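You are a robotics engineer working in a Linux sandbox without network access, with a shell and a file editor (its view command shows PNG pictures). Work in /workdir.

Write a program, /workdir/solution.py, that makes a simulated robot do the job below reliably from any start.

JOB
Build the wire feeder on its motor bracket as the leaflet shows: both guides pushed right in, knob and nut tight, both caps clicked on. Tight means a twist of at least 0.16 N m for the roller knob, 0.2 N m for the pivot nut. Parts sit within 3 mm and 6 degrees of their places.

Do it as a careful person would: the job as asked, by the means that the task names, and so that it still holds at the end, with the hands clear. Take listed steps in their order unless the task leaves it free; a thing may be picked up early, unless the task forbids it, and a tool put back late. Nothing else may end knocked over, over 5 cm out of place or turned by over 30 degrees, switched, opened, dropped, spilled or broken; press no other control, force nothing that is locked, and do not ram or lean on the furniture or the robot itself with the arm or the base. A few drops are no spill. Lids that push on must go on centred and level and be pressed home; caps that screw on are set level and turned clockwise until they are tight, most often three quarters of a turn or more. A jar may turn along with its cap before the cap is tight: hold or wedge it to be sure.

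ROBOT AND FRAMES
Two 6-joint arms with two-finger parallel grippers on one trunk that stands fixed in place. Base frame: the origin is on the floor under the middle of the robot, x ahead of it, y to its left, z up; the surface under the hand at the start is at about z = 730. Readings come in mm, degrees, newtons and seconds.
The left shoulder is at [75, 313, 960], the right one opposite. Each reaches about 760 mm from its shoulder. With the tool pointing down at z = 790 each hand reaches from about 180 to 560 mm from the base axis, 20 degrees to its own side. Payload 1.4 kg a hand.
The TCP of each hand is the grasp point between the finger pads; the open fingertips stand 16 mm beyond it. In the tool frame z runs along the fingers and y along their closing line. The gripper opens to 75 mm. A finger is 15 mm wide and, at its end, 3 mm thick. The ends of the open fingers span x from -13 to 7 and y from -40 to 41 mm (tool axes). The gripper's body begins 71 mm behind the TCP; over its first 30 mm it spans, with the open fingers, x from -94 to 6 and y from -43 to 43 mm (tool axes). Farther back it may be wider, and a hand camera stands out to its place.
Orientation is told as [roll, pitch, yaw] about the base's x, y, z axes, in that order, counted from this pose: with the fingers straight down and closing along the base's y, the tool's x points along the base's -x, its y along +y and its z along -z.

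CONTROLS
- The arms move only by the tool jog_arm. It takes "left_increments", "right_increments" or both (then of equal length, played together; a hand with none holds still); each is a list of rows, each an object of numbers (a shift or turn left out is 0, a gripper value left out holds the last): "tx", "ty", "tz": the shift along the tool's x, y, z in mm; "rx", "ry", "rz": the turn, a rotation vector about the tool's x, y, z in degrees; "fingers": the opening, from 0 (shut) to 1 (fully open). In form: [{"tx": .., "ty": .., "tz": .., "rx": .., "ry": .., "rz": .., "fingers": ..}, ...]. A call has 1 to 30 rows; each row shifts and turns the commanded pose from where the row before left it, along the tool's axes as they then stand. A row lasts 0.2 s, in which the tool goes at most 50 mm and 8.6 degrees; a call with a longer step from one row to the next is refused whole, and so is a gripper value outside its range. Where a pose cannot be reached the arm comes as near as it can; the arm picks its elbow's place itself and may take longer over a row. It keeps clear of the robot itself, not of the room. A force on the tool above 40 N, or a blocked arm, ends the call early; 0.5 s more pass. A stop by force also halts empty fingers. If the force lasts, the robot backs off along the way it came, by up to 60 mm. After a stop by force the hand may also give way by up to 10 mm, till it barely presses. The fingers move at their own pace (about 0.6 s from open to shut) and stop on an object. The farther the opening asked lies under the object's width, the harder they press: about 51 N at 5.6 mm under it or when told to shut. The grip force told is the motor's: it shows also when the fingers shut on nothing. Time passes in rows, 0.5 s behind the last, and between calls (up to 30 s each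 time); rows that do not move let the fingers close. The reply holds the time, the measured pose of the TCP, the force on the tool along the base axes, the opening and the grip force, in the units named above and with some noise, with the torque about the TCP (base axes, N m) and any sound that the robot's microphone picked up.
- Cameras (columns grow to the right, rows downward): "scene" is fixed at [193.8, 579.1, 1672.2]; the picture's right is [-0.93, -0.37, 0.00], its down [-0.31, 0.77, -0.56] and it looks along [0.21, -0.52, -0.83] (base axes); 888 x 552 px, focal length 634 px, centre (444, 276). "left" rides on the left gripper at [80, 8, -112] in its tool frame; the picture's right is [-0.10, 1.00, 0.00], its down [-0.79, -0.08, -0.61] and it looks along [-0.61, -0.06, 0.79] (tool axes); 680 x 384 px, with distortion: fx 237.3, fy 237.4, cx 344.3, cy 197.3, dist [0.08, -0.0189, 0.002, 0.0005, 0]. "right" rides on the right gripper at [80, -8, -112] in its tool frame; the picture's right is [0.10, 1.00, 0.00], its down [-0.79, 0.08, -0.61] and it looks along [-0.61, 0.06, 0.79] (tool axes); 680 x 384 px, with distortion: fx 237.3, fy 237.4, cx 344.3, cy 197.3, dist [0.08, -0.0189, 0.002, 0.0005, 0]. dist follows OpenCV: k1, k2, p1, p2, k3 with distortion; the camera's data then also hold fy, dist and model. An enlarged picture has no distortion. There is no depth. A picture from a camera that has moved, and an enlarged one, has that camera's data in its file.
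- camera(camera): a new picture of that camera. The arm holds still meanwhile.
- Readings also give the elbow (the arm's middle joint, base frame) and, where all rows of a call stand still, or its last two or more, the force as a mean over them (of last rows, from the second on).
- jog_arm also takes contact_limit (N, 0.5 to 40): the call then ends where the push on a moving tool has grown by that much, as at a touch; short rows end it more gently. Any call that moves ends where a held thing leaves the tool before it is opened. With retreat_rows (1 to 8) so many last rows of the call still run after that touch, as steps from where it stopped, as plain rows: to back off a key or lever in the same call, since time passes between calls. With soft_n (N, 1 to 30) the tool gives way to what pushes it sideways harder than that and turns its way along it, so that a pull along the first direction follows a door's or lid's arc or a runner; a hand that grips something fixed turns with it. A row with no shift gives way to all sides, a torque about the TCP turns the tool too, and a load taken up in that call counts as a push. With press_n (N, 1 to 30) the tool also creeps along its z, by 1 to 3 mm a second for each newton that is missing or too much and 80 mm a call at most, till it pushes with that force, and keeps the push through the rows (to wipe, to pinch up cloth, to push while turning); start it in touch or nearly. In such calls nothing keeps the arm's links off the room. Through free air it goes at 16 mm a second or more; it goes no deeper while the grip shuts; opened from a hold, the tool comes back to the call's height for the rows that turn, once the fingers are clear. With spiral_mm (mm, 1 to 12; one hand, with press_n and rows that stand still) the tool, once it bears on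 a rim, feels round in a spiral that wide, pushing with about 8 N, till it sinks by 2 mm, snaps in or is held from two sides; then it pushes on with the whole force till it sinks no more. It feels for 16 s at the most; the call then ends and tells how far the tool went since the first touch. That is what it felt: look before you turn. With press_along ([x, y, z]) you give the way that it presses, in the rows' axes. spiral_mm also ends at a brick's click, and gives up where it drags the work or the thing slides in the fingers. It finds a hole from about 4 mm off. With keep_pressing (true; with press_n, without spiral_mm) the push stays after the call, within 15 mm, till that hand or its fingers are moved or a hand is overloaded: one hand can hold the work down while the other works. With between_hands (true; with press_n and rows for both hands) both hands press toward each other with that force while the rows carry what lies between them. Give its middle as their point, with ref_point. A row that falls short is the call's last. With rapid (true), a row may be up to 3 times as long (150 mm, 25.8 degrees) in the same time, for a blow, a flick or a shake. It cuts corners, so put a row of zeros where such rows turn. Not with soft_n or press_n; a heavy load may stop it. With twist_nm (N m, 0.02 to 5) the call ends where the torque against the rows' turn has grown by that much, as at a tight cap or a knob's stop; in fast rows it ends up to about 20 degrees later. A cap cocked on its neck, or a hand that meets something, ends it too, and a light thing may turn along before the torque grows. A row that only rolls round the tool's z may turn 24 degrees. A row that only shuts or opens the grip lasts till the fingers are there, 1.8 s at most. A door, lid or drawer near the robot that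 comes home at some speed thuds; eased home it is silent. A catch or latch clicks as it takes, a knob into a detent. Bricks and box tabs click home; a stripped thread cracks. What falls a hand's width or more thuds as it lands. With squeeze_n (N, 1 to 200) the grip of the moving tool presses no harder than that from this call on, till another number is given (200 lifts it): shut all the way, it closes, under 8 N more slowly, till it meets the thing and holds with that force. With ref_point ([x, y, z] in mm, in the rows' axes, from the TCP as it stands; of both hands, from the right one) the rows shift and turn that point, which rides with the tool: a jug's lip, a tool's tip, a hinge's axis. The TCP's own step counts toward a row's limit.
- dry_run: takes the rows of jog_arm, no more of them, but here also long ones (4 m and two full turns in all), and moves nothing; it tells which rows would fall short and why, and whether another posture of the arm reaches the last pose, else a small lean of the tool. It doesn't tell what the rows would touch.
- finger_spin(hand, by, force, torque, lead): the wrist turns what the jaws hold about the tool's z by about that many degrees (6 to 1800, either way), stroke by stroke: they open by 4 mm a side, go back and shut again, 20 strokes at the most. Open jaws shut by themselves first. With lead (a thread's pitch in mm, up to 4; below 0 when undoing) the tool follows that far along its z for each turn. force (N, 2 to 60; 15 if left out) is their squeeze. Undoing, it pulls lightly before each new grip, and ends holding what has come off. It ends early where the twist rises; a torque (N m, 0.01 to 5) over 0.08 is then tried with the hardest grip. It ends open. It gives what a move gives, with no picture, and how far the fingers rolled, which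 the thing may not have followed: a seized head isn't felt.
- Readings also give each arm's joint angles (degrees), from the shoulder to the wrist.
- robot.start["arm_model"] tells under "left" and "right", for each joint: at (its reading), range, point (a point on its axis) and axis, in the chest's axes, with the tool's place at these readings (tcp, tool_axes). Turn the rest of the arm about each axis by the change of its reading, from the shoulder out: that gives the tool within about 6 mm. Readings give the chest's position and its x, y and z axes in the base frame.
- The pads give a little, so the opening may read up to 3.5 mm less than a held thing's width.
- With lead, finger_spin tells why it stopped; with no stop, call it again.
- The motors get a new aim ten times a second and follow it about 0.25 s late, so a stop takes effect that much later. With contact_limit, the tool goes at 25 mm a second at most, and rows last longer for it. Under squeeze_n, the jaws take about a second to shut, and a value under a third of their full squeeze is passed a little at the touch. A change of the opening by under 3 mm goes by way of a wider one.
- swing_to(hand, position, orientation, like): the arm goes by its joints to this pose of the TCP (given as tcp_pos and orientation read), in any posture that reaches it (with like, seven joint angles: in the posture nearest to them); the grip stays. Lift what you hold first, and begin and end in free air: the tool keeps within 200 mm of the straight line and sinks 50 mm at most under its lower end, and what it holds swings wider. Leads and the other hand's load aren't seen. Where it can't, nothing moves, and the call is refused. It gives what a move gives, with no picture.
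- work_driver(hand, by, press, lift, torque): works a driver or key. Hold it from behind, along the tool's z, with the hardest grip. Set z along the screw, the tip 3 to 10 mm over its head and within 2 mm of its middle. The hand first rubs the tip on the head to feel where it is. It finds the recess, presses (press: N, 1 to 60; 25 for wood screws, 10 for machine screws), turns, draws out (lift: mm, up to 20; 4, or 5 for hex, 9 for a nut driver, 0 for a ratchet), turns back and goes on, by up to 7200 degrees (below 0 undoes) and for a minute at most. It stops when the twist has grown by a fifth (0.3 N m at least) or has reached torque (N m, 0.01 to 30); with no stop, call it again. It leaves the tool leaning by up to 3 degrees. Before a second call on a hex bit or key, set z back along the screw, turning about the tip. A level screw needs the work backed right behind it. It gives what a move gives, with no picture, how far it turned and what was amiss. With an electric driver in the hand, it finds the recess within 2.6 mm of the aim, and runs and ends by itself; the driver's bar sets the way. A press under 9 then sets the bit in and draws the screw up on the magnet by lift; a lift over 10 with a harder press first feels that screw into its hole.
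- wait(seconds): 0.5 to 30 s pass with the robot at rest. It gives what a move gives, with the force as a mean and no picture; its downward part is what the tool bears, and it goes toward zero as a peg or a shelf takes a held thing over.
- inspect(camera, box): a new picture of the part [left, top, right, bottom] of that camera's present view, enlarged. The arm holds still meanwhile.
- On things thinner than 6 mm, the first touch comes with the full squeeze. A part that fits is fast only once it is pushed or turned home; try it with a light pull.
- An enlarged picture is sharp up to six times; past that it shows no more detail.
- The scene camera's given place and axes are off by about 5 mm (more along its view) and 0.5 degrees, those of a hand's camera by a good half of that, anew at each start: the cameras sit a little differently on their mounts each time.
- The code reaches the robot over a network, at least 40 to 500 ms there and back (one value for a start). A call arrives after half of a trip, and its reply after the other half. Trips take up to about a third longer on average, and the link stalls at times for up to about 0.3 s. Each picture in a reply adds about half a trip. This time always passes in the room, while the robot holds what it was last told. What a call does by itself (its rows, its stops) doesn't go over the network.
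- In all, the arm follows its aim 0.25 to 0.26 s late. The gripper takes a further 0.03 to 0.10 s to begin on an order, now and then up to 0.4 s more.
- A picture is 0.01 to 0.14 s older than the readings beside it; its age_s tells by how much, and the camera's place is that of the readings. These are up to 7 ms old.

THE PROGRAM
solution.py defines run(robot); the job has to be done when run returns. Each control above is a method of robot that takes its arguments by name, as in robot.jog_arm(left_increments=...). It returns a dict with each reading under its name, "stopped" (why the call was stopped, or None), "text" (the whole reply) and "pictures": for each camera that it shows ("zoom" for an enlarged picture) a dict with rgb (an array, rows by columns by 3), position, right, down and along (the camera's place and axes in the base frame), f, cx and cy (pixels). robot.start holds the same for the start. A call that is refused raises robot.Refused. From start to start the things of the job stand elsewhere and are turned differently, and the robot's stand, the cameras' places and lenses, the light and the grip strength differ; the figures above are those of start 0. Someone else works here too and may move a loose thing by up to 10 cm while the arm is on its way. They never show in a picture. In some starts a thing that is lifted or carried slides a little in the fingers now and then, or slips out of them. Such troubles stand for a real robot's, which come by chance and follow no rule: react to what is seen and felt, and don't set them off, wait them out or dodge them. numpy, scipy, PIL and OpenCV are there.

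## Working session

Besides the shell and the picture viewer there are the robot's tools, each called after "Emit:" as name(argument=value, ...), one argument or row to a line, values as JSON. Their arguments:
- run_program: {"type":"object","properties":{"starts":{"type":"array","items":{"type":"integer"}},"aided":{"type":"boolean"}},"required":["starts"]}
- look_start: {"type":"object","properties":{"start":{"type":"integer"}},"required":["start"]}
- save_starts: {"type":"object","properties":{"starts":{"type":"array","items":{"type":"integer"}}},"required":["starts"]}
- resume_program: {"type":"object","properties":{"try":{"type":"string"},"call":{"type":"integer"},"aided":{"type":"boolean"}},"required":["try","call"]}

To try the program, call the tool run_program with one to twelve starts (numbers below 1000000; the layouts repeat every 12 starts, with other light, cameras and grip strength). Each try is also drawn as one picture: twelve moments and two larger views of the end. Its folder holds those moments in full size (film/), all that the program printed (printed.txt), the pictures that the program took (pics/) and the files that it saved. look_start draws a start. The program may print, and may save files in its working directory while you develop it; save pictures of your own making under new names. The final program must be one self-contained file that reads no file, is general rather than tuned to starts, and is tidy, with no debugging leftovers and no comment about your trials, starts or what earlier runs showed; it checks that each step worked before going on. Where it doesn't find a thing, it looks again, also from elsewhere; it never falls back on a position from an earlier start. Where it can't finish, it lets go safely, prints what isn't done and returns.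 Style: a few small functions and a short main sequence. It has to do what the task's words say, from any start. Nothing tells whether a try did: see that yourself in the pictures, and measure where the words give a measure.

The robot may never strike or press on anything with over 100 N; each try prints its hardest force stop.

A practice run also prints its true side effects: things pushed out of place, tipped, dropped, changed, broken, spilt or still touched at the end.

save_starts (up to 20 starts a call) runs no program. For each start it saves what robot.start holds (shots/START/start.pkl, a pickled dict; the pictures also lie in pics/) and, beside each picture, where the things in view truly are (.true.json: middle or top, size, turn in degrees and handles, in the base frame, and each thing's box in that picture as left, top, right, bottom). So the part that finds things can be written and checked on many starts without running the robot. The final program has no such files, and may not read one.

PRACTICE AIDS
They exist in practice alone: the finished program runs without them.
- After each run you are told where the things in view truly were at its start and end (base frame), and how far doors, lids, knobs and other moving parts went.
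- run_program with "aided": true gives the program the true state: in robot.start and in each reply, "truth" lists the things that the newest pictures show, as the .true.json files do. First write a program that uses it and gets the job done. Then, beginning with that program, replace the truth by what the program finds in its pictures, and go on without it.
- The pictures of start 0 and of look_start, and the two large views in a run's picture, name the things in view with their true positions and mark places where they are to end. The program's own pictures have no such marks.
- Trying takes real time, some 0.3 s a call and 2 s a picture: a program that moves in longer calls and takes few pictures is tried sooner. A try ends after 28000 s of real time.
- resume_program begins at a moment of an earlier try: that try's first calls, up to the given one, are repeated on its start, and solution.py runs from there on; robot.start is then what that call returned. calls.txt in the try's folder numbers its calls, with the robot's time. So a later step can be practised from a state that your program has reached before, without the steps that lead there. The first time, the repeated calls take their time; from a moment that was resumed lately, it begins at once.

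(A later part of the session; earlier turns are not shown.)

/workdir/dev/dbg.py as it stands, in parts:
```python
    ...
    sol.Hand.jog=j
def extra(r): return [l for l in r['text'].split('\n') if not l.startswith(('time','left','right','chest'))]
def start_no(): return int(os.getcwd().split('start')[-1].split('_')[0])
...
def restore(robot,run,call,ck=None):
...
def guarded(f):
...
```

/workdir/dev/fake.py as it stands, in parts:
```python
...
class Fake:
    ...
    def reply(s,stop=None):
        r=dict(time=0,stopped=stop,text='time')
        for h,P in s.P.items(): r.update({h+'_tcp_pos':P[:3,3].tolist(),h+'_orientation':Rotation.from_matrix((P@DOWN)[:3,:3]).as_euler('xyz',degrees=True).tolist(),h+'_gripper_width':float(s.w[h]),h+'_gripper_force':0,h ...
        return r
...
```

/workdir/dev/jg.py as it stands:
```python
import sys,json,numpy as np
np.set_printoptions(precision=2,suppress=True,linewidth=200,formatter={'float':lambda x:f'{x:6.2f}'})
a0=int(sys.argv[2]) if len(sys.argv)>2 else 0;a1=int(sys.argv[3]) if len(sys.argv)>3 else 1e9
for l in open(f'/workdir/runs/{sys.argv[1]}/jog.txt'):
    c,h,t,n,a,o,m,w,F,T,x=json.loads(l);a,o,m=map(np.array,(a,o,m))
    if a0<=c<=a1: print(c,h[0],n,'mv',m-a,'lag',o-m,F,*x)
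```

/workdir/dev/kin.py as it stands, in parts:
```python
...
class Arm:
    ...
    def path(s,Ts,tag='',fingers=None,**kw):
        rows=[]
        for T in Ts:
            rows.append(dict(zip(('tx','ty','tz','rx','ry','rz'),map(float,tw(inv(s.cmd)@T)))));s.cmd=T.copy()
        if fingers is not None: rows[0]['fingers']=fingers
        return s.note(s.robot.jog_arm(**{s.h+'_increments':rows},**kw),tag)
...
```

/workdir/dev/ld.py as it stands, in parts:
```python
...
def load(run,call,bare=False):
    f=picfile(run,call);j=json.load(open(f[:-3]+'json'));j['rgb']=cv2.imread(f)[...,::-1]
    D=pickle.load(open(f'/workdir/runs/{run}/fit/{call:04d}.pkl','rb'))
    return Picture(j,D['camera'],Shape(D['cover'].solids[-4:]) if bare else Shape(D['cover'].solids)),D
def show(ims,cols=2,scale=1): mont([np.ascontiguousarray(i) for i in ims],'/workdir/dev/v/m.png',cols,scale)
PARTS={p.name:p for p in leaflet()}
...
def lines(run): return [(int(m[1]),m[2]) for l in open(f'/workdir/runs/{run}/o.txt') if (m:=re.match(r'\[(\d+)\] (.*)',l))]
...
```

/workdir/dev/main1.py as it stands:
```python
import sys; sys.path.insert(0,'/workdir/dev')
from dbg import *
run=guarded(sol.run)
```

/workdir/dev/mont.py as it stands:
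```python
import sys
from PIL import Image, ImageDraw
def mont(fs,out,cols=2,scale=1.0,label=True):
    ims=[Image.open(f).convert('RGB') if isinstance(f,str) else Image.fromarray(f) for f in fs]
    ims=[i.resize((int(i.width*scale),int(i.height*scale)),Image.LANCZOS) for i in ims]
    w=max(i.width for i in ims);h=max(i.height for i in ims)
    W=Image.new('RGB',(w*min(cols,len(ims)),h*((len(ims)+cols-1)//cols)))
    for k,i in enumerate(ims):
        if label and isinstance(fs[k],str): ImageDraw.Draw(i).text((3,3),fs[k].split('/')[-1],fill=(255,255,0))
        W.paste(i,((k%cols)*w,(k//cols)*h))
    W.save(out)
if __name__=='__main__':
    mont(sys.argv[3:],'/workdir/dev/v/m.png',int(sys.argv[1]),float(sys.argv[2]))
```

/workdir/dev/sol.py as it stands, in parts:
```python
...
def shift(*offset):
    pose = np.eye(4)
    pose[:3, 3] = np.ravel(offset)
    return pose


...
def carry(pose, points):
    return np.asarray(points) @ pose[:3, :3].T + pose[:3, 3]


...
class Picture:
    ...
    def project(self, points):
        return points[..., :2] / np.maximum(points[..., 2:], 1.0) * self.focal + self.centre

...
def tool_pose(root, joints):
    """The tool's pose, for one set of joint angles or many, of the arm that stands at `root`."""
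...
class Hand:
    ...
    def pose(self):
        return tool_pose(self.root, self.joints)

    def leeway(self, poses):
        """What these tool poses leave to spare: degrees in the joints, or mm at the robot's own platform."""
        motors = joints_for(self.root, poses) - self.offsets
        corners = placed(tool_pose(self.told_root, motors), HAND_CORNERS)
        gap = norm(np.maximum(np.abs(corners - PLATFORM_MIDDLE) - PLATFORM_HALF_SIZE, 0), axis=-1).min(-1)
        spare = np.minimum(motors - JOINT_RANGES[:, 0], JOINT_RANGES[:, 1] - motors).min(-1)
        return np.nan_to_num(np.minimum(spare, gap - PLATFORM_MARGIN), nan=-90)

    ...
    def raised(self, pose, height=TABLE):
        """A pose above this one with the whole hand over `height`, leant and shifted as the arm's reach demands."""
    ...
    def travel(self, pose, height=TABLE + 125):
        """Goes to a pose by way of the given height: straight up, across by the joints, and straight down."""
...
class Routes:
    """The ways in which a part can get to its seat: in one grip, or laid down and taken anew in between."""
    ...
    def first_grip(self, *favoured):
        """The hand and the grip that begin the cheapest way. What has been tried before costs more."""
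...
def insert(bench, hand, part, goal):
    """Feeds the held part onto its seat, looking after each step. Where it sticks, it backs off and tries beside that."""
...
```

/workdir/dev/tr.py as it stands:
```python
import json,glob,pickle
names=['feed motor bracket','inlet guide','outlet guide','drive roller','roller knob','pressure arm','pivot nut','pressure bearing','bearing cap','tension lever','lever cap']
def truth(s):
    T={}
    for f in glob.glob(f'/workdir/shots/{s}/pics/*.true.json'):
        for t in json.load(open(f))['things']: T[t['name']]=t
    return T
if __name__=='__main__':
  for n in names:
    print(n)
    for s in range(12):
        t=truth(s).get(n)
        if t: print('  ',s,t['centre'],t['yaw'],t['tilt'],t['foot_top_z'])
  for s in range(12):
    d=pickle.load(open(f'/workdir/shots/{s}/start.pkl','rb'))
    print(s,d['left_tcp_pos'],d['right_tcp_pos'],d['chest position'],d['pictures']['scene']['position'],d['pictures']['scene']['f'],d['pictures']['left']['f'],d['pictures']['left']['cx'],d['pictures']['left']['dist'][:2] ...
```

View /workdir/dev/v/m.png

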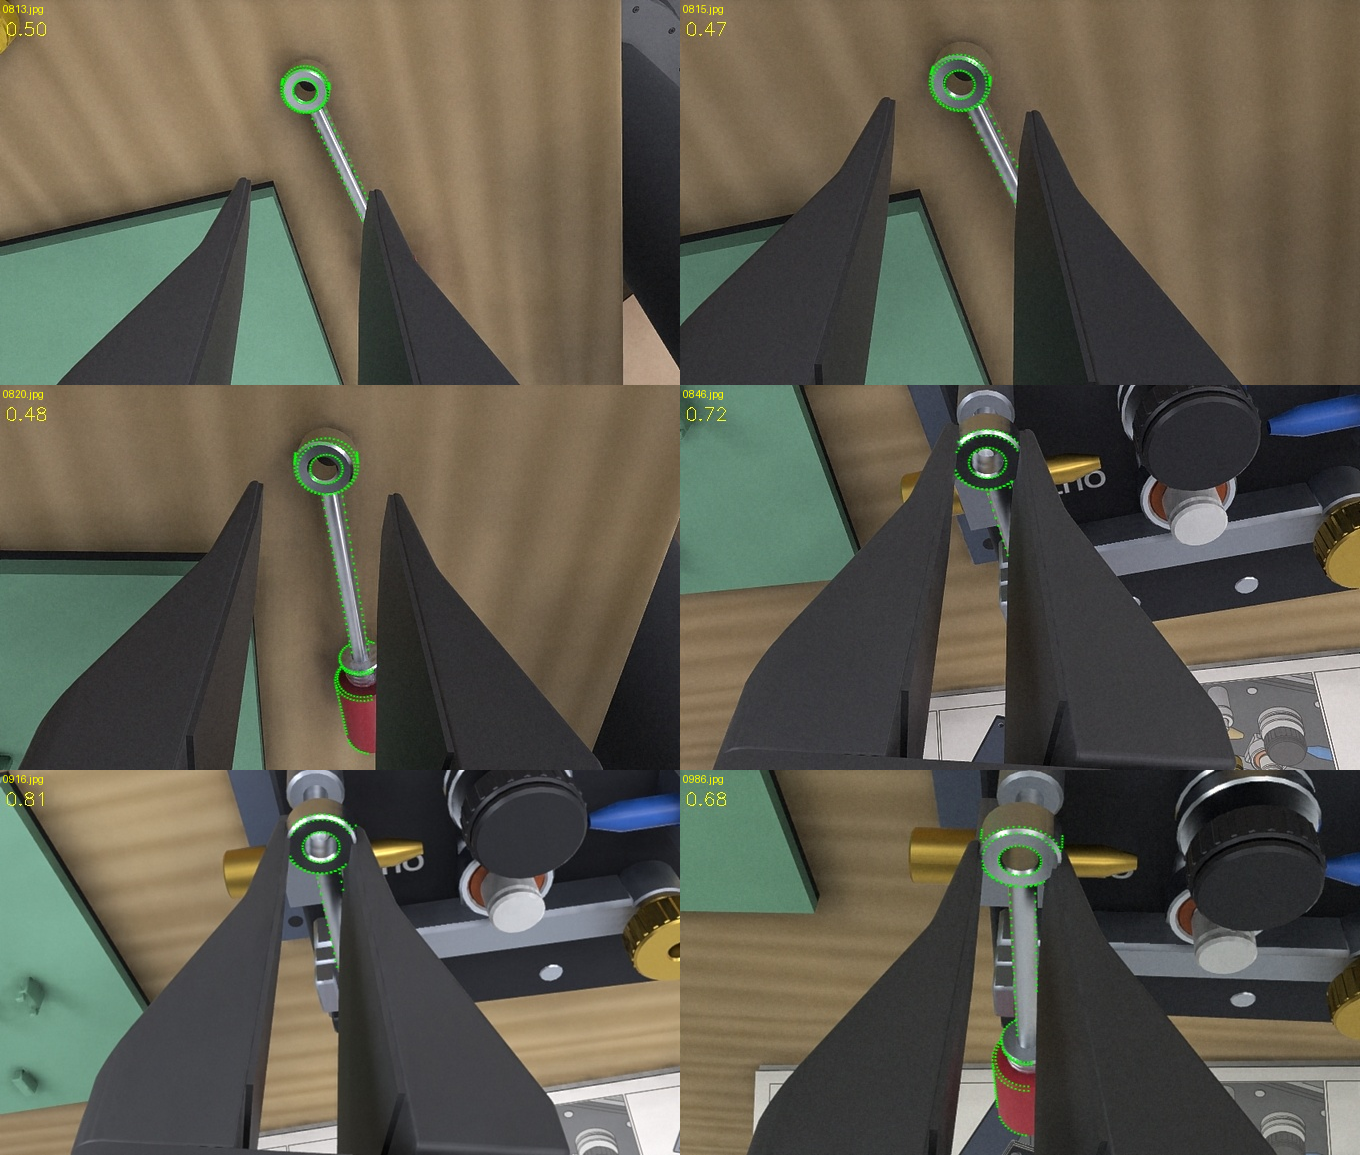

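```bash
cd /workdir/dev && X='\] bracket\|\] swing\|CHECK'; ./rg 035_start31 872 900 "$X"; echo; ./rg 035_start32 866 926 "$X" | head -30; echo; ./rg 035_start26 440 530 "$X" | grep -v 'blob' | head -50
```

```text
[873] seated bearing cap [ 0.22 0.14 -0.09 -0.41 0.05 0. ] 0.80
[873] plan tension lever 7.59 direct 7.59 here 3.25 1 spin 0 tilt -7.50 5
[876] loose tension lever [ 255.64 -201.1 725.1 ] [ 0.01 -0.07 1. ] moved [ 1.79 -3.9 -0.84] 0.51
[876] plan tension lever 3.99 direct 3.99 here 1.33 1 spin 0 tilt -7.50 5
[878] near [-0.63 0.08 1.5 ] 0.47
[880] at grip [-0.95 0.24 -3.23 -0.13 -0.11 -0.13]
[881] at grip [-0.85 0.13 -3.16 0.05 0.07 0.27]
[882] at grip [-0.44 -0.08 -3.14 -0.03 -0.12 0.36]
[883] at grip [-0.8 0.03 -2.88 0.18 0.38 -0.11]
[884] SAID ['stops so far: 1, the hardest at 40 N', 'stopped in row 1 (right hand): the force on the tool passed its limit at 40 N (the read
[884] TROUBLE stopped in row 1 (right hand): the force on the tool passed its limit at 40 N (the readings are from after the stop); the comm
[884] plan tension lever 9.60 direct 9.60 here 4.36 1 spin 330 tilt 0.00 5
[885] SAID ['stops so far: 1, the hardest at 40 N']
[886] SAID ['stops so far: 1, the hardest at 40 N']
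[887] loose tension lever [ 255.15 -210.18 735.26] [ 0.01 -0.04 1. ] moved [ 0.14 -9.15 8.66] 0.27
[887] plan tension lever 5.34 direct 5.34 here 0.40 1 spin 330 tilt -7.50 5
[888] SAID ['stops so far: 1, the hardest at 40 N']
[889] near [ 4.38 8.11 -13.12] 0.61
[889] TROUBLE the tension lever has moved
[889] plan tension lever 9.96 direct 9.96 here 2.85 1 spin 30 tilt -22.50 5
[890] SAID ['stops so far: 1, the hardest at 40 N']
[891] SAID ['stops so far: 1, the hardest at 40 N']
[892] loose tension lever [ 254.32 -204.47 726.1 ] [ 0.01 -0.08 1. ] moved [-0.83 5.72 -9.16] 0.54
[892] plan tension lever 9.02 direct 9.02 here 4.38 1 spin 15 tilt -7.50 5
[893] SAID ['stops so far: 1, the hardest at 40 N']
[894] near [ 0.07 4.74 -4.16] 0.52
[895] SAID ['stops so far: 1, the hardest at 40 N']
[896] SAID ['stops so far: 1, the hardest at 40 N']
[896] at grip [-0.3 3. -7.2 -0.69 0.21 0.3 ]
[897] SAID ['stops so far: 1, the hardest at 40 N']
[897] at grip [-0.07 3.86 -6.64 -0.89 0.31 0.3 ]
[898] SAID ['stops so far: 1, the hardest at 40 N']
[898] at grip [ 0.28 5.03 -5.6 -1.16 0.51 0.4 ]
[899] SAID ['stops so far: 2, the hardest at 44 N', 'stopped in row 2 (right hand): the force on the tool passed its limit at 44 N (the read
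[899] TROUBLE stopped in row 2 (right hand): the force on the tool passed its limit at 44 N (the readings are from after the stop); the comm
[899] plan tension lever 14.05 direct 14.05 here 4.38 1 spin 330 tilt 0.00 5
[900] SAID ['stops so far: 2, the hardest at 44 N']

[867] seated bearing cap [ 0.88 -1.18 2.25 -0.59 -0.26 -0. ] 0.92
[867] plan tension lever 34.85 direct 34.85 here 25.70 1 spin 0 tilt -52.50 5
[870] loose tension lever [ 434.42 -214.32 740.59] [0.09 0.08 0.99] moved [-2.93 4.48 7.41] 0.31
[870] plan tension lever 10.10 direct 10.10 here 7.03 1 spin 15 tilt -7.50 5
[873] loose tension lever [ 434.91 -209.62 725.26] [-0.02 -0.04 1. ] moved [ 0.49 4.7 -15.33] 0.52
[873] plan tension lever 0.23 direct 0.23 here -2.92 1 spin 15 tilt 0.00 5
[875] near [1.24 1.46 2.33] 0.53
[877] at grip [ 1.01 0.3 -15.59 0.02 0.21 0.07]
[878] at grip [ 0.79 0.29 -15.26 -0.19 0.4 0.07]
[879] at grip [ 0.68 0.25 -14.76 -0.19 0.4 0.07]
[880] at grip [ 0.55 0.2 -14.45 -0.19 0.5 0.07]
[881] SAID ['stops so far: 1, the hardest at 40 N', 'stopped in row 1 (right hand): the force on the tool passed its limit at 40 N (the read
[881] TROUBLE stopped in row 1 (right hand): the force on the tool passed its limit at 40 N (the readings are from after the stop); the comm
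[881] plan tension lever 10.03 direct 10.03 here 6.33 1 spin 210 tilt -7.50 5
[882] SAID ['heard: thud', 'stops so far: 1, the hardest at 40 N']
[883] SAID ['stops so far: 1, the hardest at 40 N']
[884] loose tension lever [ 417.23 -219.45 738.18] [ 0.01 -0.02 1. ] moved [-18.85 -11.19 10.59] 0.00
[884] TROUBLE the tension lever is not where it was
[885] SAID ['stops so far: 1, the hardest at 40 N']
[886] SAID ['stops so far: 1, the hardest at 40 N']
[887] SAID ['stops so far: 1, the hardest at 40 N']
[889] blob [ 437.76 -248.55 744. ] [('tension lever', 0.0)]
[890] SAID ['stops so far: 1, the hardest at 40 N']
[891] SAID ['stops so far: 1, the hardest at 40 N']
[893] blob [ 419.2 -245.59 744. ] [('tension lever', 0.01)]
[894] blob [678.47 20.66 744. ] [('tension lever', 0.0)]
[895] SAID ['stops so far: 1, the hardest at 40 N']
[896] SAID ['stops so far: 1, the hardest at 40 N']
[897] SAID ['stops so far: 1, the hardest at 40 N']
[899] SAID ['stops so far: 1, the hardest at 40 N']

[444] seated roller knob [ 0.23 -0.79 1.69 -0.47 -0.11 0. ] 0.67
[444] plan pressure arm 25.91 direct inf here 4.05 0 spin 0 tilt 15.00 3
[448] loose pressure arm [183.92 265.17 733.13] [ 0.02 -0.01 1. ] moved [-3.97 -1.85 2.78] 0.27
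[448] TROUBLE the pressure arm is not where it was
[459] plan pressure arm inf direct inf here inf 0 spin 0 tilt -180.00 0
[459] TROUBLE neither hand can take the pressure arm as it lies
[470] plan pressure arm inf direct inf here inf 0 spin 0 tilt -180.00 0
[470] TROUBLE neither hand can take the pressure arm as it lies
[481] plan pressure arm inf direct inf here inf 0 spin 0 tilt -180.00 0
[481] TROUBLE neither hand can take the pressure arm as it lies
[503] plan pressure arm 25.71 direct inf here 4.89 0 spin 0 tilt 22.50 4
[506] loose pressure arm [184.31 266.39 731.45] [ 0.01 -0. 1. ] moved [-4.54 -0.53 0.85] 0.38
[506] plan pressure arm 22.40 direct inf here 1.58 0 spin 0 tilt 22.50 4
[508] near [-0.6 -1.37 -0.38] 0.29
[508] TROUBLE the pressure arm has moved
[508] plan pressure arm 31.25 direct inf here 10.43 0 spin 0 tilt 22.50 4
[511] loose pressure arm [184.04 265.9 734.36] [0.02 0. 1. ] moved [-0.27 -0.49 2.9 ] 0.20
[511] plan pressure arm 27.78 direct inf here 5.77 0 spin 0 tilt 22.50 4
[513] near [-0.49 -1.34 -3.11] 0.26
[513] TROUBLE the pressure arm has moved
[513] plan pressure arm 36.68 direct inf here 14.60 0 spin 0 tilt 22.50 4
[516] loose pressure arm [183.69 265.47 734.62] [0.04 0.03 1. ] moved [-0.35 -0.43 0.26] 0.21
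[516] plan pressure arm 33.14 direct inf here 11.35 0 spin 0 tilt 22.50 4
[518] near [-2.77 -2.05 -6.32] 0.29
[518] TROUBLE the pressure arm has moved
[518] plan pressure arm 41.95 direct inf here 20.07 0 spin 0 tilt 22.50 4
[519] short [ 0. 26.01 -4.96 -7.22 -0.51 -0.68]
[520] TROUBLE something is in the way of the left hand
[520] plan pressure arm 41.95 direct inf here 20.07 0 spin 0 tilt 22.50 4
[523] loose pressure arm [182.32 265.71 732.02] [0.02 0. 1. ] moved [-1.37 0.24 -2.6 ] 0.30
[523] plan pressure arm 37.51 direct inf here 15.91 0 spin 0 tilt 22.50 4
[525] near [ 0.06 -0.5 -0.21] 0.29
[525] TROUBLE the pressure arm has moved
[525] plan pressure arm 46.33 direct inf here 24.63 0 spin 0 tilt 22.50 4
[528] loose pressure arm [181.29 264.26 729.66] [0.03 0.02 1. ] moved [-1.03 -1.45 -2.36] 0.24
[528] plan pressure arm 41.89 direct inf here 21.07 0 spin 0 tilt 22.50 4
[530] near [-0.25 -0.22 0.57] 0.30
[530] TROUBLE the pressure arm has moved
[530] plan pressure arm 50.77 direct inf here 29.95 0 spin 0 tilt 22.50 4
```

```bash
cd /workdir/dev && sed -i "s/('time','left','right','chest')/('time','left','right','chest','stops so')/" dbg.py; R=../runs/035_start; python3 mont.py 2 1 ${R}31/fit/0878.jpg ${R}32/fit/0875.jpg ${R}32/fit/0889.jpg ${R}32/fit/0893.jpg ${R}26/fit/0448.jpg ${R}26/fit/0508.jpg; python3 jg.py 035_start26 517 521
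```

```text
517 l 4 mv [  0.32   7.88  -2.55  -4.61  -0.51  -1.62] lag [  0.09   0.92  -0.41  -1.04  -0.58  -0.31] [-4.3, -1.1, 5.1]
519 l 9 mv [ -0.06 -33.33   6.98  12.30   0.27   0.69] lag [  0.11  26.91  -5.49  -7.93  -0.88  -1.00] [2.4, 1.1, -3.1]
520 l 3 mv [ -0.01  -0.95   0.06  -0.08  -0.08  -0.07] lag [  0.01   0.95  -0.06   0.08   0.08   0.07] [2.1, -0.2, -1.4]
521 l 6 mv [ -0.36  23.90  -3.87  -7.80  -0.18  -0.05] lag [  0.45   3.96  -1.68  -0.05  -0.57  -0.88] [-2.1, 1.0, 2.9]
```

View /workdir/dev/v/m.png

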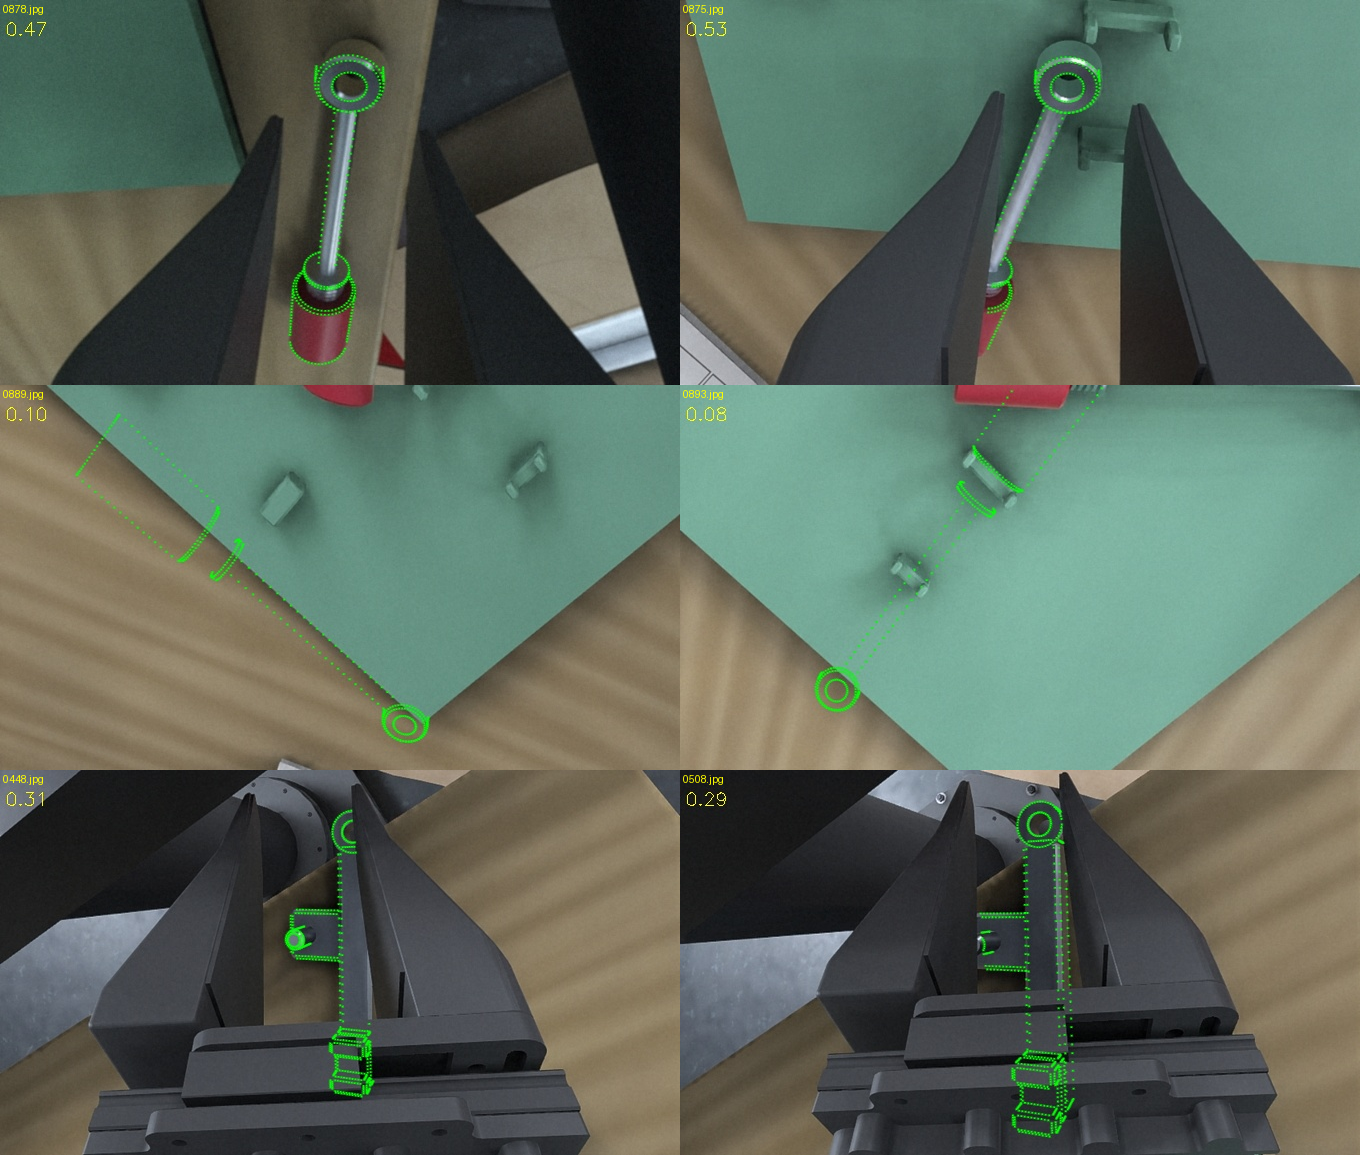

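```bash
cd /workdir/dev && cat > q2.py <<'E'
from ld import *
p=PARTS['tension lever'];ims=[]
for run,c in (('035_start31',878),('035_start32',875),('035_start25',815),('035_start25',846),('035_start29',986),('035_start33',916)):
    pic,D=load(run,c);u=pic.project(carry(inv(pic.camera)@D['T'],4*Z));s=14*pic.focal/carry(inv(pic.camera)@D['T'],4*Z)[2]
    k=400/(2*s);M=np.array([[k,0,200-k*u[0]],[0,k,200-k*u[1]]]);ims.append(cv2.warpAffine(pic.rgb.astype(np.uint8),M,(400,400),flags=cv2.INTER_CUBIC))
show(ims,3,1)
for l in open('/workdir/runs/035_start26/jog.txt'):
    j=json.loads(l)
    if j[0]>510 and abs(j[5][1]-j[6][1])>6: print(j[0],np.array(j[5]),np.array(j[6]),tool_pose(np.array([60,300,960]),np.array(j[6]))[:3,3],j[-1])
E
python3 q2.py | head -5; ./rg 035_start32 899 926 'SAID'
```

```text
519 [-17.36  50.56 107.69  79.04  -4.04 -24.31] [-17.47  23.65 113.17  86.97  -3.16 -23.31] [197.3 265.4 918.2] []
[913] blob [690.88 14.11 744. ] [('tension lever', 0.0)]
[925] TROUBLE the tension lever is not to be found
[925] CHECKPOINT tension lever t 1072.40 cpu 134.01
```

View /workdir/dev/v/m.png

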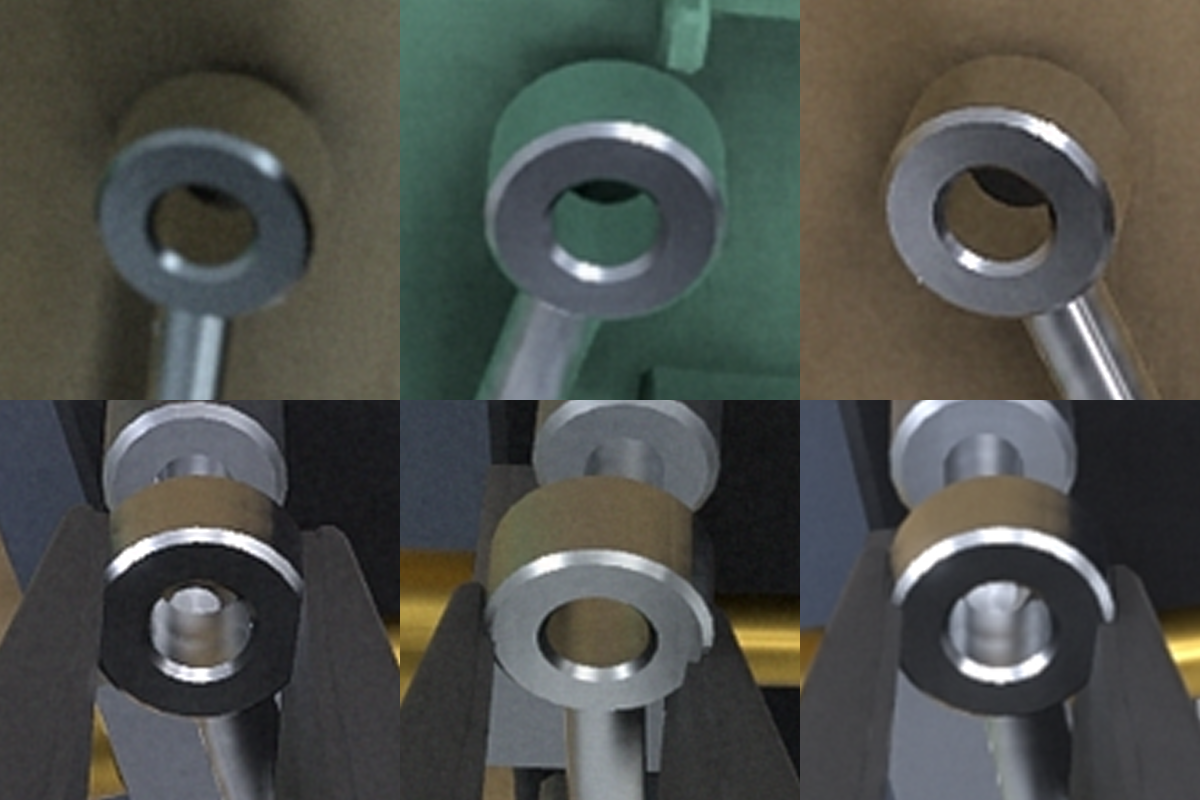

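```bash
cd /workdir/dev && cat > q3.py <<'E'
from ld import *
b=pickle.load(gzip.open('/workdir/runs/035_start26/ck_518.pkl','rb'))[0];h=b.hands[0];p=b.parts[4]
hand,g=Routes(b,p).first_grip()
def send(orders):
    for o in orders:
        T=tool_pose(h.told_root,o);print(o,T[:3,3],T[:3,2],h.leeway(tool_pose(h.root,o+h.offsets)))
    raise SystemExit
h.send=send;print(h.offsets,h.root)
h.travel(h.raised(shift(65*Z)@p.pose@g))
E
python3 q3.py; sed -n '519,520p' ../runs/035_start26/calls.txt | cut -c1-600
```

```text
plan pressure arm 41.95 direct inf here 20.07 0 spin 0 tilt 22.50 4
[ 0.16 -0.03  0.66 -4.1  -0.02  3.47] [ 46.04 303.11 962.34]
[-17.53  53.1  108.21  75.75  -3.04 -23.64] [198.35 265.51 808.45] [-0.82  0.2  -0.54] 1.6367948384337865
[-17.59  45.03 111.45  77.49  -2.99 -23.54] [197.02 265.85 836.72] [-0.79  0.19 -0.59] -0.4499468242913167
[-17.64  32.9  114.06  82.1   -2.91 -23.37] [194.98 266.51 881.61] [-0.73  0.18 -0.65] 5.895688392010541
[-17.7   22.14 112.51  88.45  -2.81 -23.19] [197.85 265.61 926.74] [-0.67  0.16 -0.73] -0.4516738380280003
[-17.75  21.97 113.72  86.83  -3.82 -23.88] [195.6  263.62 920.9 ] [-0.66  0.14 -0.74] 1.1731741914386191
[-17.39  32.49 112.56  83.13  -3.91 -24.03] [200.19 262.95 885.39] [-0.73  0.16 -0.67] 4.873895427736457
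[-17.35  41.99 110.7   80.39  -3.98 -24.18] [200.73 262.78 853.3 ] [-0.78  0.17 -0.6 ] 6.12549804173927
[-17.32  48.24 108.62  79.3   -4.02 -24.28] [201.02 262.68 833.12] [-0.81  0.18 -0.56] 4.600289319724482
[-17.36  50.56 107.68  79.04  -4.04 -24.31] [201.09 262.54 825.78] [-0.82  0.18 -0.54] 4.924469459416713
519 694.4 s jog_arm
520 695.2 s jog_arm
```

```bash
cd /workdir/dev && cat > ../solution.py <<'E'
import sys; sys.path.insert(0,'/workdir/dev')
from dbg import *
def main(robot):
    b=restore(robot,'035_start26',518);h=b.hands[0];p=b.parts[4]
    hand,g=Routes(b,p).first_grip()
    jog=h.jog
    def j(rows,**o):
        print('DRY',robot.dry_run(left_increments=rows)['text'][:700])
        jog(rows,**o);print(h.reply['stopped'],[l for l in h.reply['text'].split('\n') if not l.startswith(('right','chest'))],list(h.reply))
    h.jog=j
    h.travel(h.raised(shift(65*Z)@p.pose@g))
run=guarded(main)
E
```

```text
(no output)
```

Emit:
resume_program(
  try="035_start26",
  call=518,
)

```text
start 26: the program ran to its end; ended at 695 s after 4 calls; force stops 0; side effects: none; picture: runs/036_start26/film.png
truly, at the start (base frame, mm): feed motor bracket middle [404.0, -28.0, 781.0], turned -102.0 degrees; drive roller middle [572.0, 2.0, 736.0], turned -159.0 degrees; inlet guide middle [566.0, 283.0, 736.0], turned -154.0 degrees; outlet guide middle [383.0, -188.0, 736.0], turned -143.0 degrees; pressure arm middle [222.0, 230.0, 744.0], turned -31.0 degrees; pressure bearing middle [286.0, -161.0, 734.0], turned 139.0 degrees; tension lever middle [249.0, -405.0, 738.0], turned -161.0 degrees; roller knob middle [337.0, 140.0, 748.0], turned -90.0 degrees; pivot nut middle [440.0, 120.0, 747.0], turned 38.0 degrees; bearing cap middle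 [258.0, -306.0, 746.0], turned -8.0 degrees; lever cap middle [356.0, -337.0, 746.0], turned 100.0 degrees; roller parts board middle [410.0, 180.0, 742.0], turned -90.0 degrees; lever parts board middle [359.0, -324.0, 742.0], turned -82.0 degrees; wire feeder leaflet middle [736.0, -87.0, 863.0], turned -85.0 degrees
truly, at the end (base frame, mm): feed motor bracket middle [404.0, -28.0, 781.0], turned -102.0 degrees; drive roller middle [369.0, -20.0, 808.0], turned -148.0 degrees; outlet guide middle [374.0, -72.0, 807.0], turned -102.0 degrees; pressure arm middle [220.0, 230.0, 744.0], turned -32.0 degrees; pressure bearing middle [286.0, -161.0, 734.0], turned 139.0 degrees; tension lever middle [249.0, -405.0, 738.0], turned -161.0 degrees; roller knob middle [369.0, -20.0, 823.0], turned -102.0 degrees; pivot nut middle [440.0, 120.0, 747.0], turned 38.0 degrees; bearing cap middle [258.0, -306.0, 746.0], turned -8.0 degrees; lever cap middle [356.0, -337.0, 746.0], turned 100.0 degrees; lever parts board middle [359.0, -324.0, 742.0], turned -82.0 degrees; roller parts board middle [410.0, 180.0, 742.0], turned -90.0 degrees; castor wheel middle [375.0, -601.0, 746.0], turned to -0.1 degrees (shut 0.0, open 360.0); locking peg middle [272.0, -664.0, 747.0], turned -90.0 degrees; castor bag middle [383.0, -628.0, 751.0]; castor fork middle [383.0, -620.0, 750.0], turned to -1.6 degrees (shut 0.0, open 360.0)
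truly, parts that move: castor wheel turns from 0 (shut) to 360 (open) degrees: -0.1 at the start, -0.1 to -0.1 on the way, -0.1 at the end; castor fork turns from 0 (shut) to 360 (open) degrees: -1.6 at the start, -1.6 to -1.5 on the way, -1.6 at the end
DRY every row is in reach
None ['time: 694.0', 'left_tcp_pos: [197.5, 265.4, 917.3]', 'left_orientation: [-23.2, 38.2, -47.5]', 'left_force: [0.7, 1.6, -2.6]', 'left_torque: [-0.08, -0.07, -0.01]', 'left_gripper_width: 30.1', 'left_gripper_force: 0.1', 'left_joint angles: [17.4, 23.7, 0.0, 113.2, 86.8, 86.9, -23.3]', 'left_elbow: [179.9, 262.0, 1202.1]', 'left hand out of reach, approached as far as the arm can: row 4 (row 4: joint 4 at its end (1 is at the shoulder); short by 5.0 mm and 0.0 degrees)', "left joints allow a turn about the tool's z of: [10.0, -60.0]"] ['stopped', 'text', 'time', 'left_tcp_pos', 'left_orientation', 'left_force', 'left_torque', 'left_gripper_width', 'left_gripper_force', 'left_joint angles', 'left_elbow', 'left hand out of reach, approached as far as the arm can', 'right_tcp_pos', 'right_orientation', 'right_force', 'right_torque', 'right_gripper_width', 'right_gripper_force', 'right_joint angles', 'right_elbow', "left joints allow a turn about the tool's z of", 'chest position', 'chest axes', 'pictures']
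DRY left hand would fall short: row 1, 2 (row 1: joint 4 at its end (1 is at the shoulder); short by 47.0 mm and 6.0 degrees; no clear posture reaches the last pose from here)
None ['time: 694.9', 'left_tcp_pos: [197.5, 266.0, 918.9]', 'left_orientation: [-22.8, 37.9, -47.4]', 'left_force: [2.6, -0.2, -2.7]', 'left_torque: [-0.07, -0.05, -0.01]', 'left_gripper_width: 30.1', 'left_gripper_force: 0.0', 'left_joint angles: [17.4, 23.1, 0.0, 113.3, 86.9, 87.0, -23.3]', 'left_elbow: [178.1, 263.0, 1203.0]', 'left hand out of reach, approached as far as the arm can: row 1 (row 1: joint 4 at its end (1 is at the shoulder); short by 45.0 mm and 6.0 degrees)', "left joints allow a turn about the tool's z of: [10.0, -60.0]"] ['stopped', 'text', 'time', 'left_tcp_pos', 'left_orientation', 'left_force', 'left_torque', 'left_gripper_width', 'left_gripper_force', 'left_joint angles', 'left_elbow', 'left hand out of reach, approached as far as the arm can', 'right_tcp_pos', 'right_orientation', 'right_force', 'right_torque', 'right_gripper_width', 'right_gripper_force', 'right_joint angles', 'right_elbow', "left joints allow a turn about the tool's z of", 'chest position', 'chest axes', 'pictures']
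```

```bash
cd /workdir/dev && cp main1.py ../solution.py; python3 -c "
import pickle;s=pickle.load(open('/workdir/shots/0/start.pkl','rb'));m=s['arm_model']['left'];print([j['range'] for j in (m['joints'] if 'joints' in m else m)])"; for r in 25:222 30:221; do n=${r#*:}; ./rg 035_start${r%:*} $((n-100)) $((n+30)) '\] bracket\|\] swing\|CHECK\|held\|at grip' | awk '/plan outlet/{f=1} f' | head -42 | cut -c1-100; done
```

```text
[137] plan outlet guide 5.64 direct 5.64 here 2.31 1 spin 180 tilt 67.50 5
[141] loose outlet guide [ 450.73 -387.37 744.45] [-0.6 0.79 0.07] moved [-1.26 0.98 2.86] 0.71
[141] plan outlet guide 1.75 direct 1.75 here -0.57 1 spin 180 tilt 67.50 5
[143] near [-0.73 0.86 1.06] 0.75
[146] closed 12.40 58.60
[148] seat cost 1.69
[152] off [-0.63 -0.87] 51.87 [ 0.32 -0.75 0.5 ] [1.7, -0.6, 1.3]
[155] off [ 2.15 -0.93] 41.83 [-0.11 -0.4 -0.34] [-0.3, -1.0, -0.4]
[158] off [1.98 1.5 ] 40.76 [ 0.11 -0.16 0.12] [2.4, -0.5, -1.4]
[161] off [1.1 0.53] 39.84 [0.01 0.15 0.02] [4.0, 0.3, -1.1]
[164] off [0.05 0.92] 35.58 [-0.23 0.4 0.23] [7.5, -1.3, -0.7]
[167] off [-2.09 -0.04] 28.98 [ 0.16 4.43 -0.09] [7.7, 0.5, -1.2]
[170] off [ 0.24 -0.69] 22.71 [-0.21 0.3 0.03] [-2.5, 0.0, -0.6]
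[173] off [ 0.34 -0.68] 18.20 [-0.13 0.39 0.06] [-2.5, -0.8, -0.7]
[176] off [ 0.6 -0.56] 15.68 [ 0.13 -0.38 -0.13] [-1.1, -1.2, 0.1]
[179] off [ 0.63 -0.53] 13.69 [ 0.17 -0.31 -0.14] [-2.4, -2.7, -1.0]
[182] off [ 0.71 -0.51] 13.36 [ 0.26 -0.42 -0.18] [-4.0, -3.0, -0.9]
[185] off [ 0.73 -0.48] 13.09 [ 0.28 -0.42 -0.3 ] [-4.3, -4.8, -2.3]
[188] off [ 0.78 -0.39] 12.74 [ 0.4 -0.54 -0.34] [1.0, -3.3, -2.6]
[191] off [ 0.77 -0.38] 12.35 [ 0.41 -0.5 -0.32] [5.7, -4.7, -3.6]
[194] off [ 0.18 -0.6 ] 11.93 [-0.13 0.61 -0.02] [4.3, 1.6, -2.0]
[197] off [ 0.96 -0.41] 12.18 [ 0.46 -1.08 -0.21] [0.3, -2.2, -3.8]
[200] off [ 1. -0.42] 12.26 [ 0.41 -1.2 -0.22] [-4.8, -3.9, -6.1]
[203] off [ 0.35 -0.4 ] 11.96 [ 0.31 -0.31 -0.25] [-3.0, -3.6, -6.3]
[206] off [ 0.67 -0.52] 11.76 [-0.05 -0.69 -0.34] [-2.8, -3.7, -6.9]
[209] off [ 1.07 -0.48] 11.78 [-0.1 -1.13 -0.12] [2.8, 2.0, -3.2]
[212] off [ 1.06 -0.44] 11.90 [ 0.01 -1.09 -0.15] [-2.8, -0.9, 0.1]
[215] off [ 1.01 -0.38] 11.92 [ 0.01 -1.09 -0.38] [-7.9, -4.3, -1.4]
[218] off [ 0.98 -0.27] 11.73 [-0.01 -1.01 -0.38] [0.9, -2.9, -2.1]
[221] off [ 0.72 -0.21] 11.47 [-0.06 -0.64 -0.37] [0.3, -4.9, -4.5]
[222] TROUBLE the outlet guide does not go on
[227] seated outlet guide [ 1.47 -0. 18.46 -0.5 0.41 -0. ] 0.58
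[232] seated outlet guide [ 1.23 -0.08 16.42 0.04 0.54 0. ] 0.52
[234] closed 12.40 58.70
[236] off [-0.3 -0.09] 18.09 [0.09 5.54 0.22] [0.4, 0.1, 3.5]
[239] off [1.89 0.04] 14.71 [-0.01 0.03 0.06] [-2.0, -1.1, -0.4]
[242] off [1.05 0.59] 11.81 [ 0.42 -0.18 0.04] [-4.8, -1.8, -1.3]
[245] off [1.44 0.56] 8.45 [ 0.21 -0.45 -0.24] [-5.0, -1.1, -0.6]
[248] off [2.16 0.19] 6.55 [ 0.28 -0.7 -0.22] [1.1, -0.3, -1.8]
[251] off [1.84 0.53] 3.89 [ 0.3 -0.59 -0.06] [3.8, 0.7, -1.3]
[130] plan outlet guide 10.11 direct 10.11 here 2.21 1 spin 180 tilt 90.00 5
[134] loose outlet guide [ 415.05 -285.96 741.17] [-1. 0.05 0.08] moved [-2.11 2.39 0.2 ] 0.69
[134] plan outlet guide 6.17 direct 6.17 here -1.64 1 spin 180 tilt 90.00 5
[136] near [-1.28 0.02 3.24] 0.78
[140] closed 12.50 59.50
[142] seat cost 7.28
[147] off [-1.39 0.32] 51.37 [ 0.55 -0. -0.27] [-1.6, -0.8, 1.9]
[150] off [2.56 0.12] 40.09 [-0.25 -0.05 -0.59] [5.8, 2.3, -0.3]
[154] off [0.79 0.83] 39.57 [-0.2 -0.13 0.02] [5.6, 3.1, -1.2]
[157] off [0.07 0.14] 37.34 [-0.06 -0.04 0.09] [4.1, 1.9, -0.9]
[160] off [2.29 0.09] 31.29 [-0.47 -1.69 0.15] [4.7, 1.7, -0.9]
[163] off [ 1.44 -0.57] 27.59 [0.23 0.06 0.01] [-3.0, -1.6, 0.0]
[166] off [1.01 0.05] 22.53 [-0.13 0.34 -0.11] [4.0, 1.7, -1.4]
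[169] off [ 0.46 -0.57] 17.33 [-0.13 0.09 0.35] [4.1, 1.3, -1.1]
[172] off [0.6 0.26] 11.26 [-0.35 0.75 0.19] [-5.5, -2.8, -1.2]
[175] off [1.04 0.49] 7.32 [ 0. 0.13 -0.02] [4.7, 1.6, -0.8]
[178] off [ 0.27 -0.08] 2.28 [-0.31 0.09 0.14] [4.9, 0.9, -1.3]
[181] off [ 0.2 -0.14] 2.01 [-0.15 -0.09 0.13] [4.8, 0.1, -1.2]
[184] off [0.36 0.1 ] 2.18 [ 0.24 -0.46 0.2 ] [6.6, 1.8, -2.7]
[187] off [0.32 0.12] 2.08 [ 0.17 -0.33 0.15] [1.7, -4.8, -1.3]
[190] off [0.4 0.11] 2.06 [ 0.21 -0.35 0.22] [7.4, -1.5, 0.4]
[193] off [ 0.32 -0.1 ] 2.28 [-0.11 -0.49 -0.06] [-4.8, -1.4, 0.6]
[196] off [0.37 0.16] 2.23 [ 0.42 -0.57 0.02] [7.3, 1.1, -2.0]
[199] off [0.31 0.07] 2.21 [ 0.24 -0.58 0.2 ] [3.3, -2.1, -5.0]
[202] off [0.31 0.1 ] 2.23 [ 0.24 -0.64 0.16] [3.1, -3.7, -3.6]
[205] off [ 0.13 -0.01] 2.27 [ 0.1 -0.62 0.12] [-2.3, -6.2, -5.0]
[208] off [ 0.11 -0.43] 2.16 [-0.47 -0.34 -0.4 ] [-4.9, -2.3, -1.3]
[211] off [0.41 0.02] 2.07 [ 0.22 -0.4 -0.17] [5.5, 2.2, -1.1]
[214] off [0.41 0.14] 2.22 [ 0.37 -0.63 0.07] [-0.7, -3.2, -1.6]
[217] off [0.39 0.04] 2.22 [ 0.07 -0.62 -0.01] [-3.2, -6.4, 0.3]
[220] off [ 0.31 -0.02] 2.27 [ 0. -0.62 -0.02] [-1.6, -6.4, -0.7]
[221] TROUBLE the outlet guide does not go on
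[226] seated outlet guide [ 0.91 -0.5 3.54 0.23 0.3 -0. ] 0.50
[231] seated outlet guide [ 0.28 -0.57 3.36 0.13 0.98 -0. ] 0.55
[234] closed 12.20 59.00
[236] off [ 1.16 -0.28] 4.54 [-0.14 2.23 0.13] [1.2, 1.2, 0.6]
[239] off [2.11 0.79] 1.70 [ 0.32 0.33 -0.05] [4.1, 1.4, -1.1]
[242] off [1.82 0.58] 1.64 [ 0.17 -0.74 0.25] [6.9, 1.1, -0.5]
[245] off [1.78 0.69] 1.66 [ 0.26 -0.66 0.27] [0.1, -2.6, -0.4]
[250] seated outlet guide [-0.03 0.06 0.35 0.26 -0.11 -0. ] 0.64
[250] plan drive roller 6.40 direct 6.40 here 3.92 0 spin 0 tilt -22.50 4Traceback (most recent call last):
  File "<string>", line 2, in <module>
    import pickle;s=pickle.load(open('/workdir/shots/0/start.pkl','rb'));m=s['arm_model']['left'];print([j['range'] for j in (m['joints'] if 'joints' in m else m)])
                                                                                                         ~^^^^^^^^^
TypeError: string indices must be integers, not 'str'
```

```bash
cd /workdir/dev && python3 -c "
import pickle,re;s=pickle.load(open('/workdir/shots/0/start.pkl','rb'));print(s['arm_model']['left']['range'])"; cat > hs.py <<'E'
"""heights during insertion: hs.py run name"""
from ld import *
for d in sorted(glob.glob(f'/workdir/runs/{sys.argv[1]}_*')):
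    r=d.split('/')[-1];out=[];cur=''
    for c,l in lines(r):
        if l.startswith('CHECK'): cur=l
        if sys.argv[2] in cur:
            if l.startswith('plan'): pl=' '.join(l.split()[-6:]).replace('spin ','').replace('tilt ','')
            if l.startswith('seat cost'): out.append(f'\n  [{c} {pl} c{l.split()[-1]}]')
            if l.startswith('off '): out.append(str(round(float(l.split(']')[1].split()[0]))))
            if l.startswith('seated'): out.append('S'+l.split('[')[1].split()[2])
    print(r,*out)
E
python3 hs.py 035 outlet;python3 hs.py 035 inlet
```

```text
[[-148.0, 173.0], [-88.0, 118.0], [0.0, 0.0], [2.0, 175.0], [-88.0, 88.0], [2.0, 178.0], [-118.0, 118.0]]
035_start24 
  [235 1 180 82.50 2 cinf] 
  [257 0 180 67.50 5 c2.45] 46 44 41 41 35 28 20 16 14 13 13 13 12 12 12 12 12 12 12 12 12 12 11 11 S16.44 S15.01 16 12 8 5 1 2 1 S0.12 S0.09
035_start25 
  [148 1 180 67.50 5 c1.69] 52 42 41 40 36 29 23 18 16 14 13 13 13 12 12 12 12 12 12 12 12 12 12 11 S18.46 S16.42 18 15 12 8 7 4 4 2 2 2 S1.17
035_start26 
  [150 1 180 67.50 5 c1.45] 52 43 41 40 34 29 24 19 16 9 4 -1 0 S0.31
035_start27 
  [159 1 0 -112.50 3 c9.24] 43 39 44 40 36 32 27 22 17 10 5 0 0 S2.39 S0.87 1 1 1 S0.82 S0.22
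035_start28 
  [171 1 0 -82.50 2 c1.24] 52 43 40 40 40 37 32 28 23 19 15 10 6 2 0 0 S0.07 S0.27
035_start29 
  [186 1 180 75.00 5 c3.29] 53 42 39 35 30 24 21 19 16 11 6 1 0 0 S0.37 S0.28
035_start30 
  [142 1 180 90.00 5 c7.28] 51 40 40 37 31 28 23 17 11 7 2 2 2 2 2 2 2 2 2 2 2 2 2 2 2 S3.54 S3.36 5 2 2 2 S0.35
035_start31 
  [158 1 0 -82.50 2 c1.66] 46 46 41 38 33 31 27 23 18 15 11 7 4 1 1 S1.11 S0.29
035_start32 
  [173 0 0 -97.50 5 c1.27] 43 40 42 39 43 41 40 42 41 39 36 33 29 25 21 17 12 9 6 4 4 4 3 3 3 3 3 3 3 4 4 4 3 2 2 3 2 S1.25
035_start33 
  [141 1 0 -82.50 2 c0.99] 47 43 41 38 33 29 23 17 12 9 5 1 1 1 S0.81
035_start34 
  [161 1 0 -82.50 2 c1.85] 53 41 41 40 36 32 26 21 15 8 3 0 0 S0.5 S0.43
035_start35 
  [186 1 0 -97.50 4 c1.88] 47 41 36 33 28 24 20 17 15 11 9 9 8 6 6 5 2 2 2 2 2 3 2 2 2 2 2 3 2 2 2 S-0.04
035_start24 
  [114 0 0 -97.50 3 c7.08] 46 41 
  [140 0 0 -105.00 5 c5.31] 48 44 42 42 39 36 29 23 19 16 16 16 14 14 13 12 11 10 10 9 8 8 8 5 -1 -1 S-0.04 S0.45
035_start25 
  [86 0 180 67.50 4 c2.93] 51 42 42 40 39 35 30 26 21 16 11 9 4 0 0 S0.97
035_start26 
  [87 0 180 67.50 5 c2.30] 50 42 42 40 35 30 26 22 18 15 10 6 2 0 0 S0.37
035_start27 
  [93 0 180 75.00 4 c4.34] 46 45 42 41 40 38 38 31 29 21 16 12 8 4 0 0 S0.44 S0.3
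035_start28 
  [84 0 0 -90.00 2 cinf] 
  [103 0 180 75.00 4 c1.36] 48 43 39 36 33 32 30 26 21 18 14 10 6 3 0 1 S0.81 S0.23
035_start29 
  [92 0 180 67.50 5 c3.47] 52 41 42 41 41 41 36 32 29 26 25 21 17 13 10 8 5 1 0 S0.38 S0.47
035_start30 
  [89 0 180 75.00 4 c3.22] 48 42 38 33 27 21 17 13 9 4 1 1 S0.49
035_start31 
  [106 0 180 75.00 4 c3.41] 50 43 38 32 28 24 19 15 10 4 0 0 S0.45 S0.25
035_start32 
  [97 0 180 75.00 4 c1.95] 50 42 40 35 30 25 21 16 11 6 1 1 1 S1.54 S1.7 1 1 0 S0.41
035_start33 
  [85 0 180 75.00 4 c2.34] 49 41 36 30 26 24 20 17 13 9 5 0 0 S0.78
035_start34 
  [105 0 180 75.00 4 c2.25] 51 43 38 34 31 25 20 15 12 9 4 0 0 S0.99 S1.17
035_start35 
  [105 0 0 -135.00 5 cinf] 
  [127 1 0 -90.00 2 c1.50] 45 42 41 44 42 40 34 28 22 15 9 5 -1 -1 S-0.06
```

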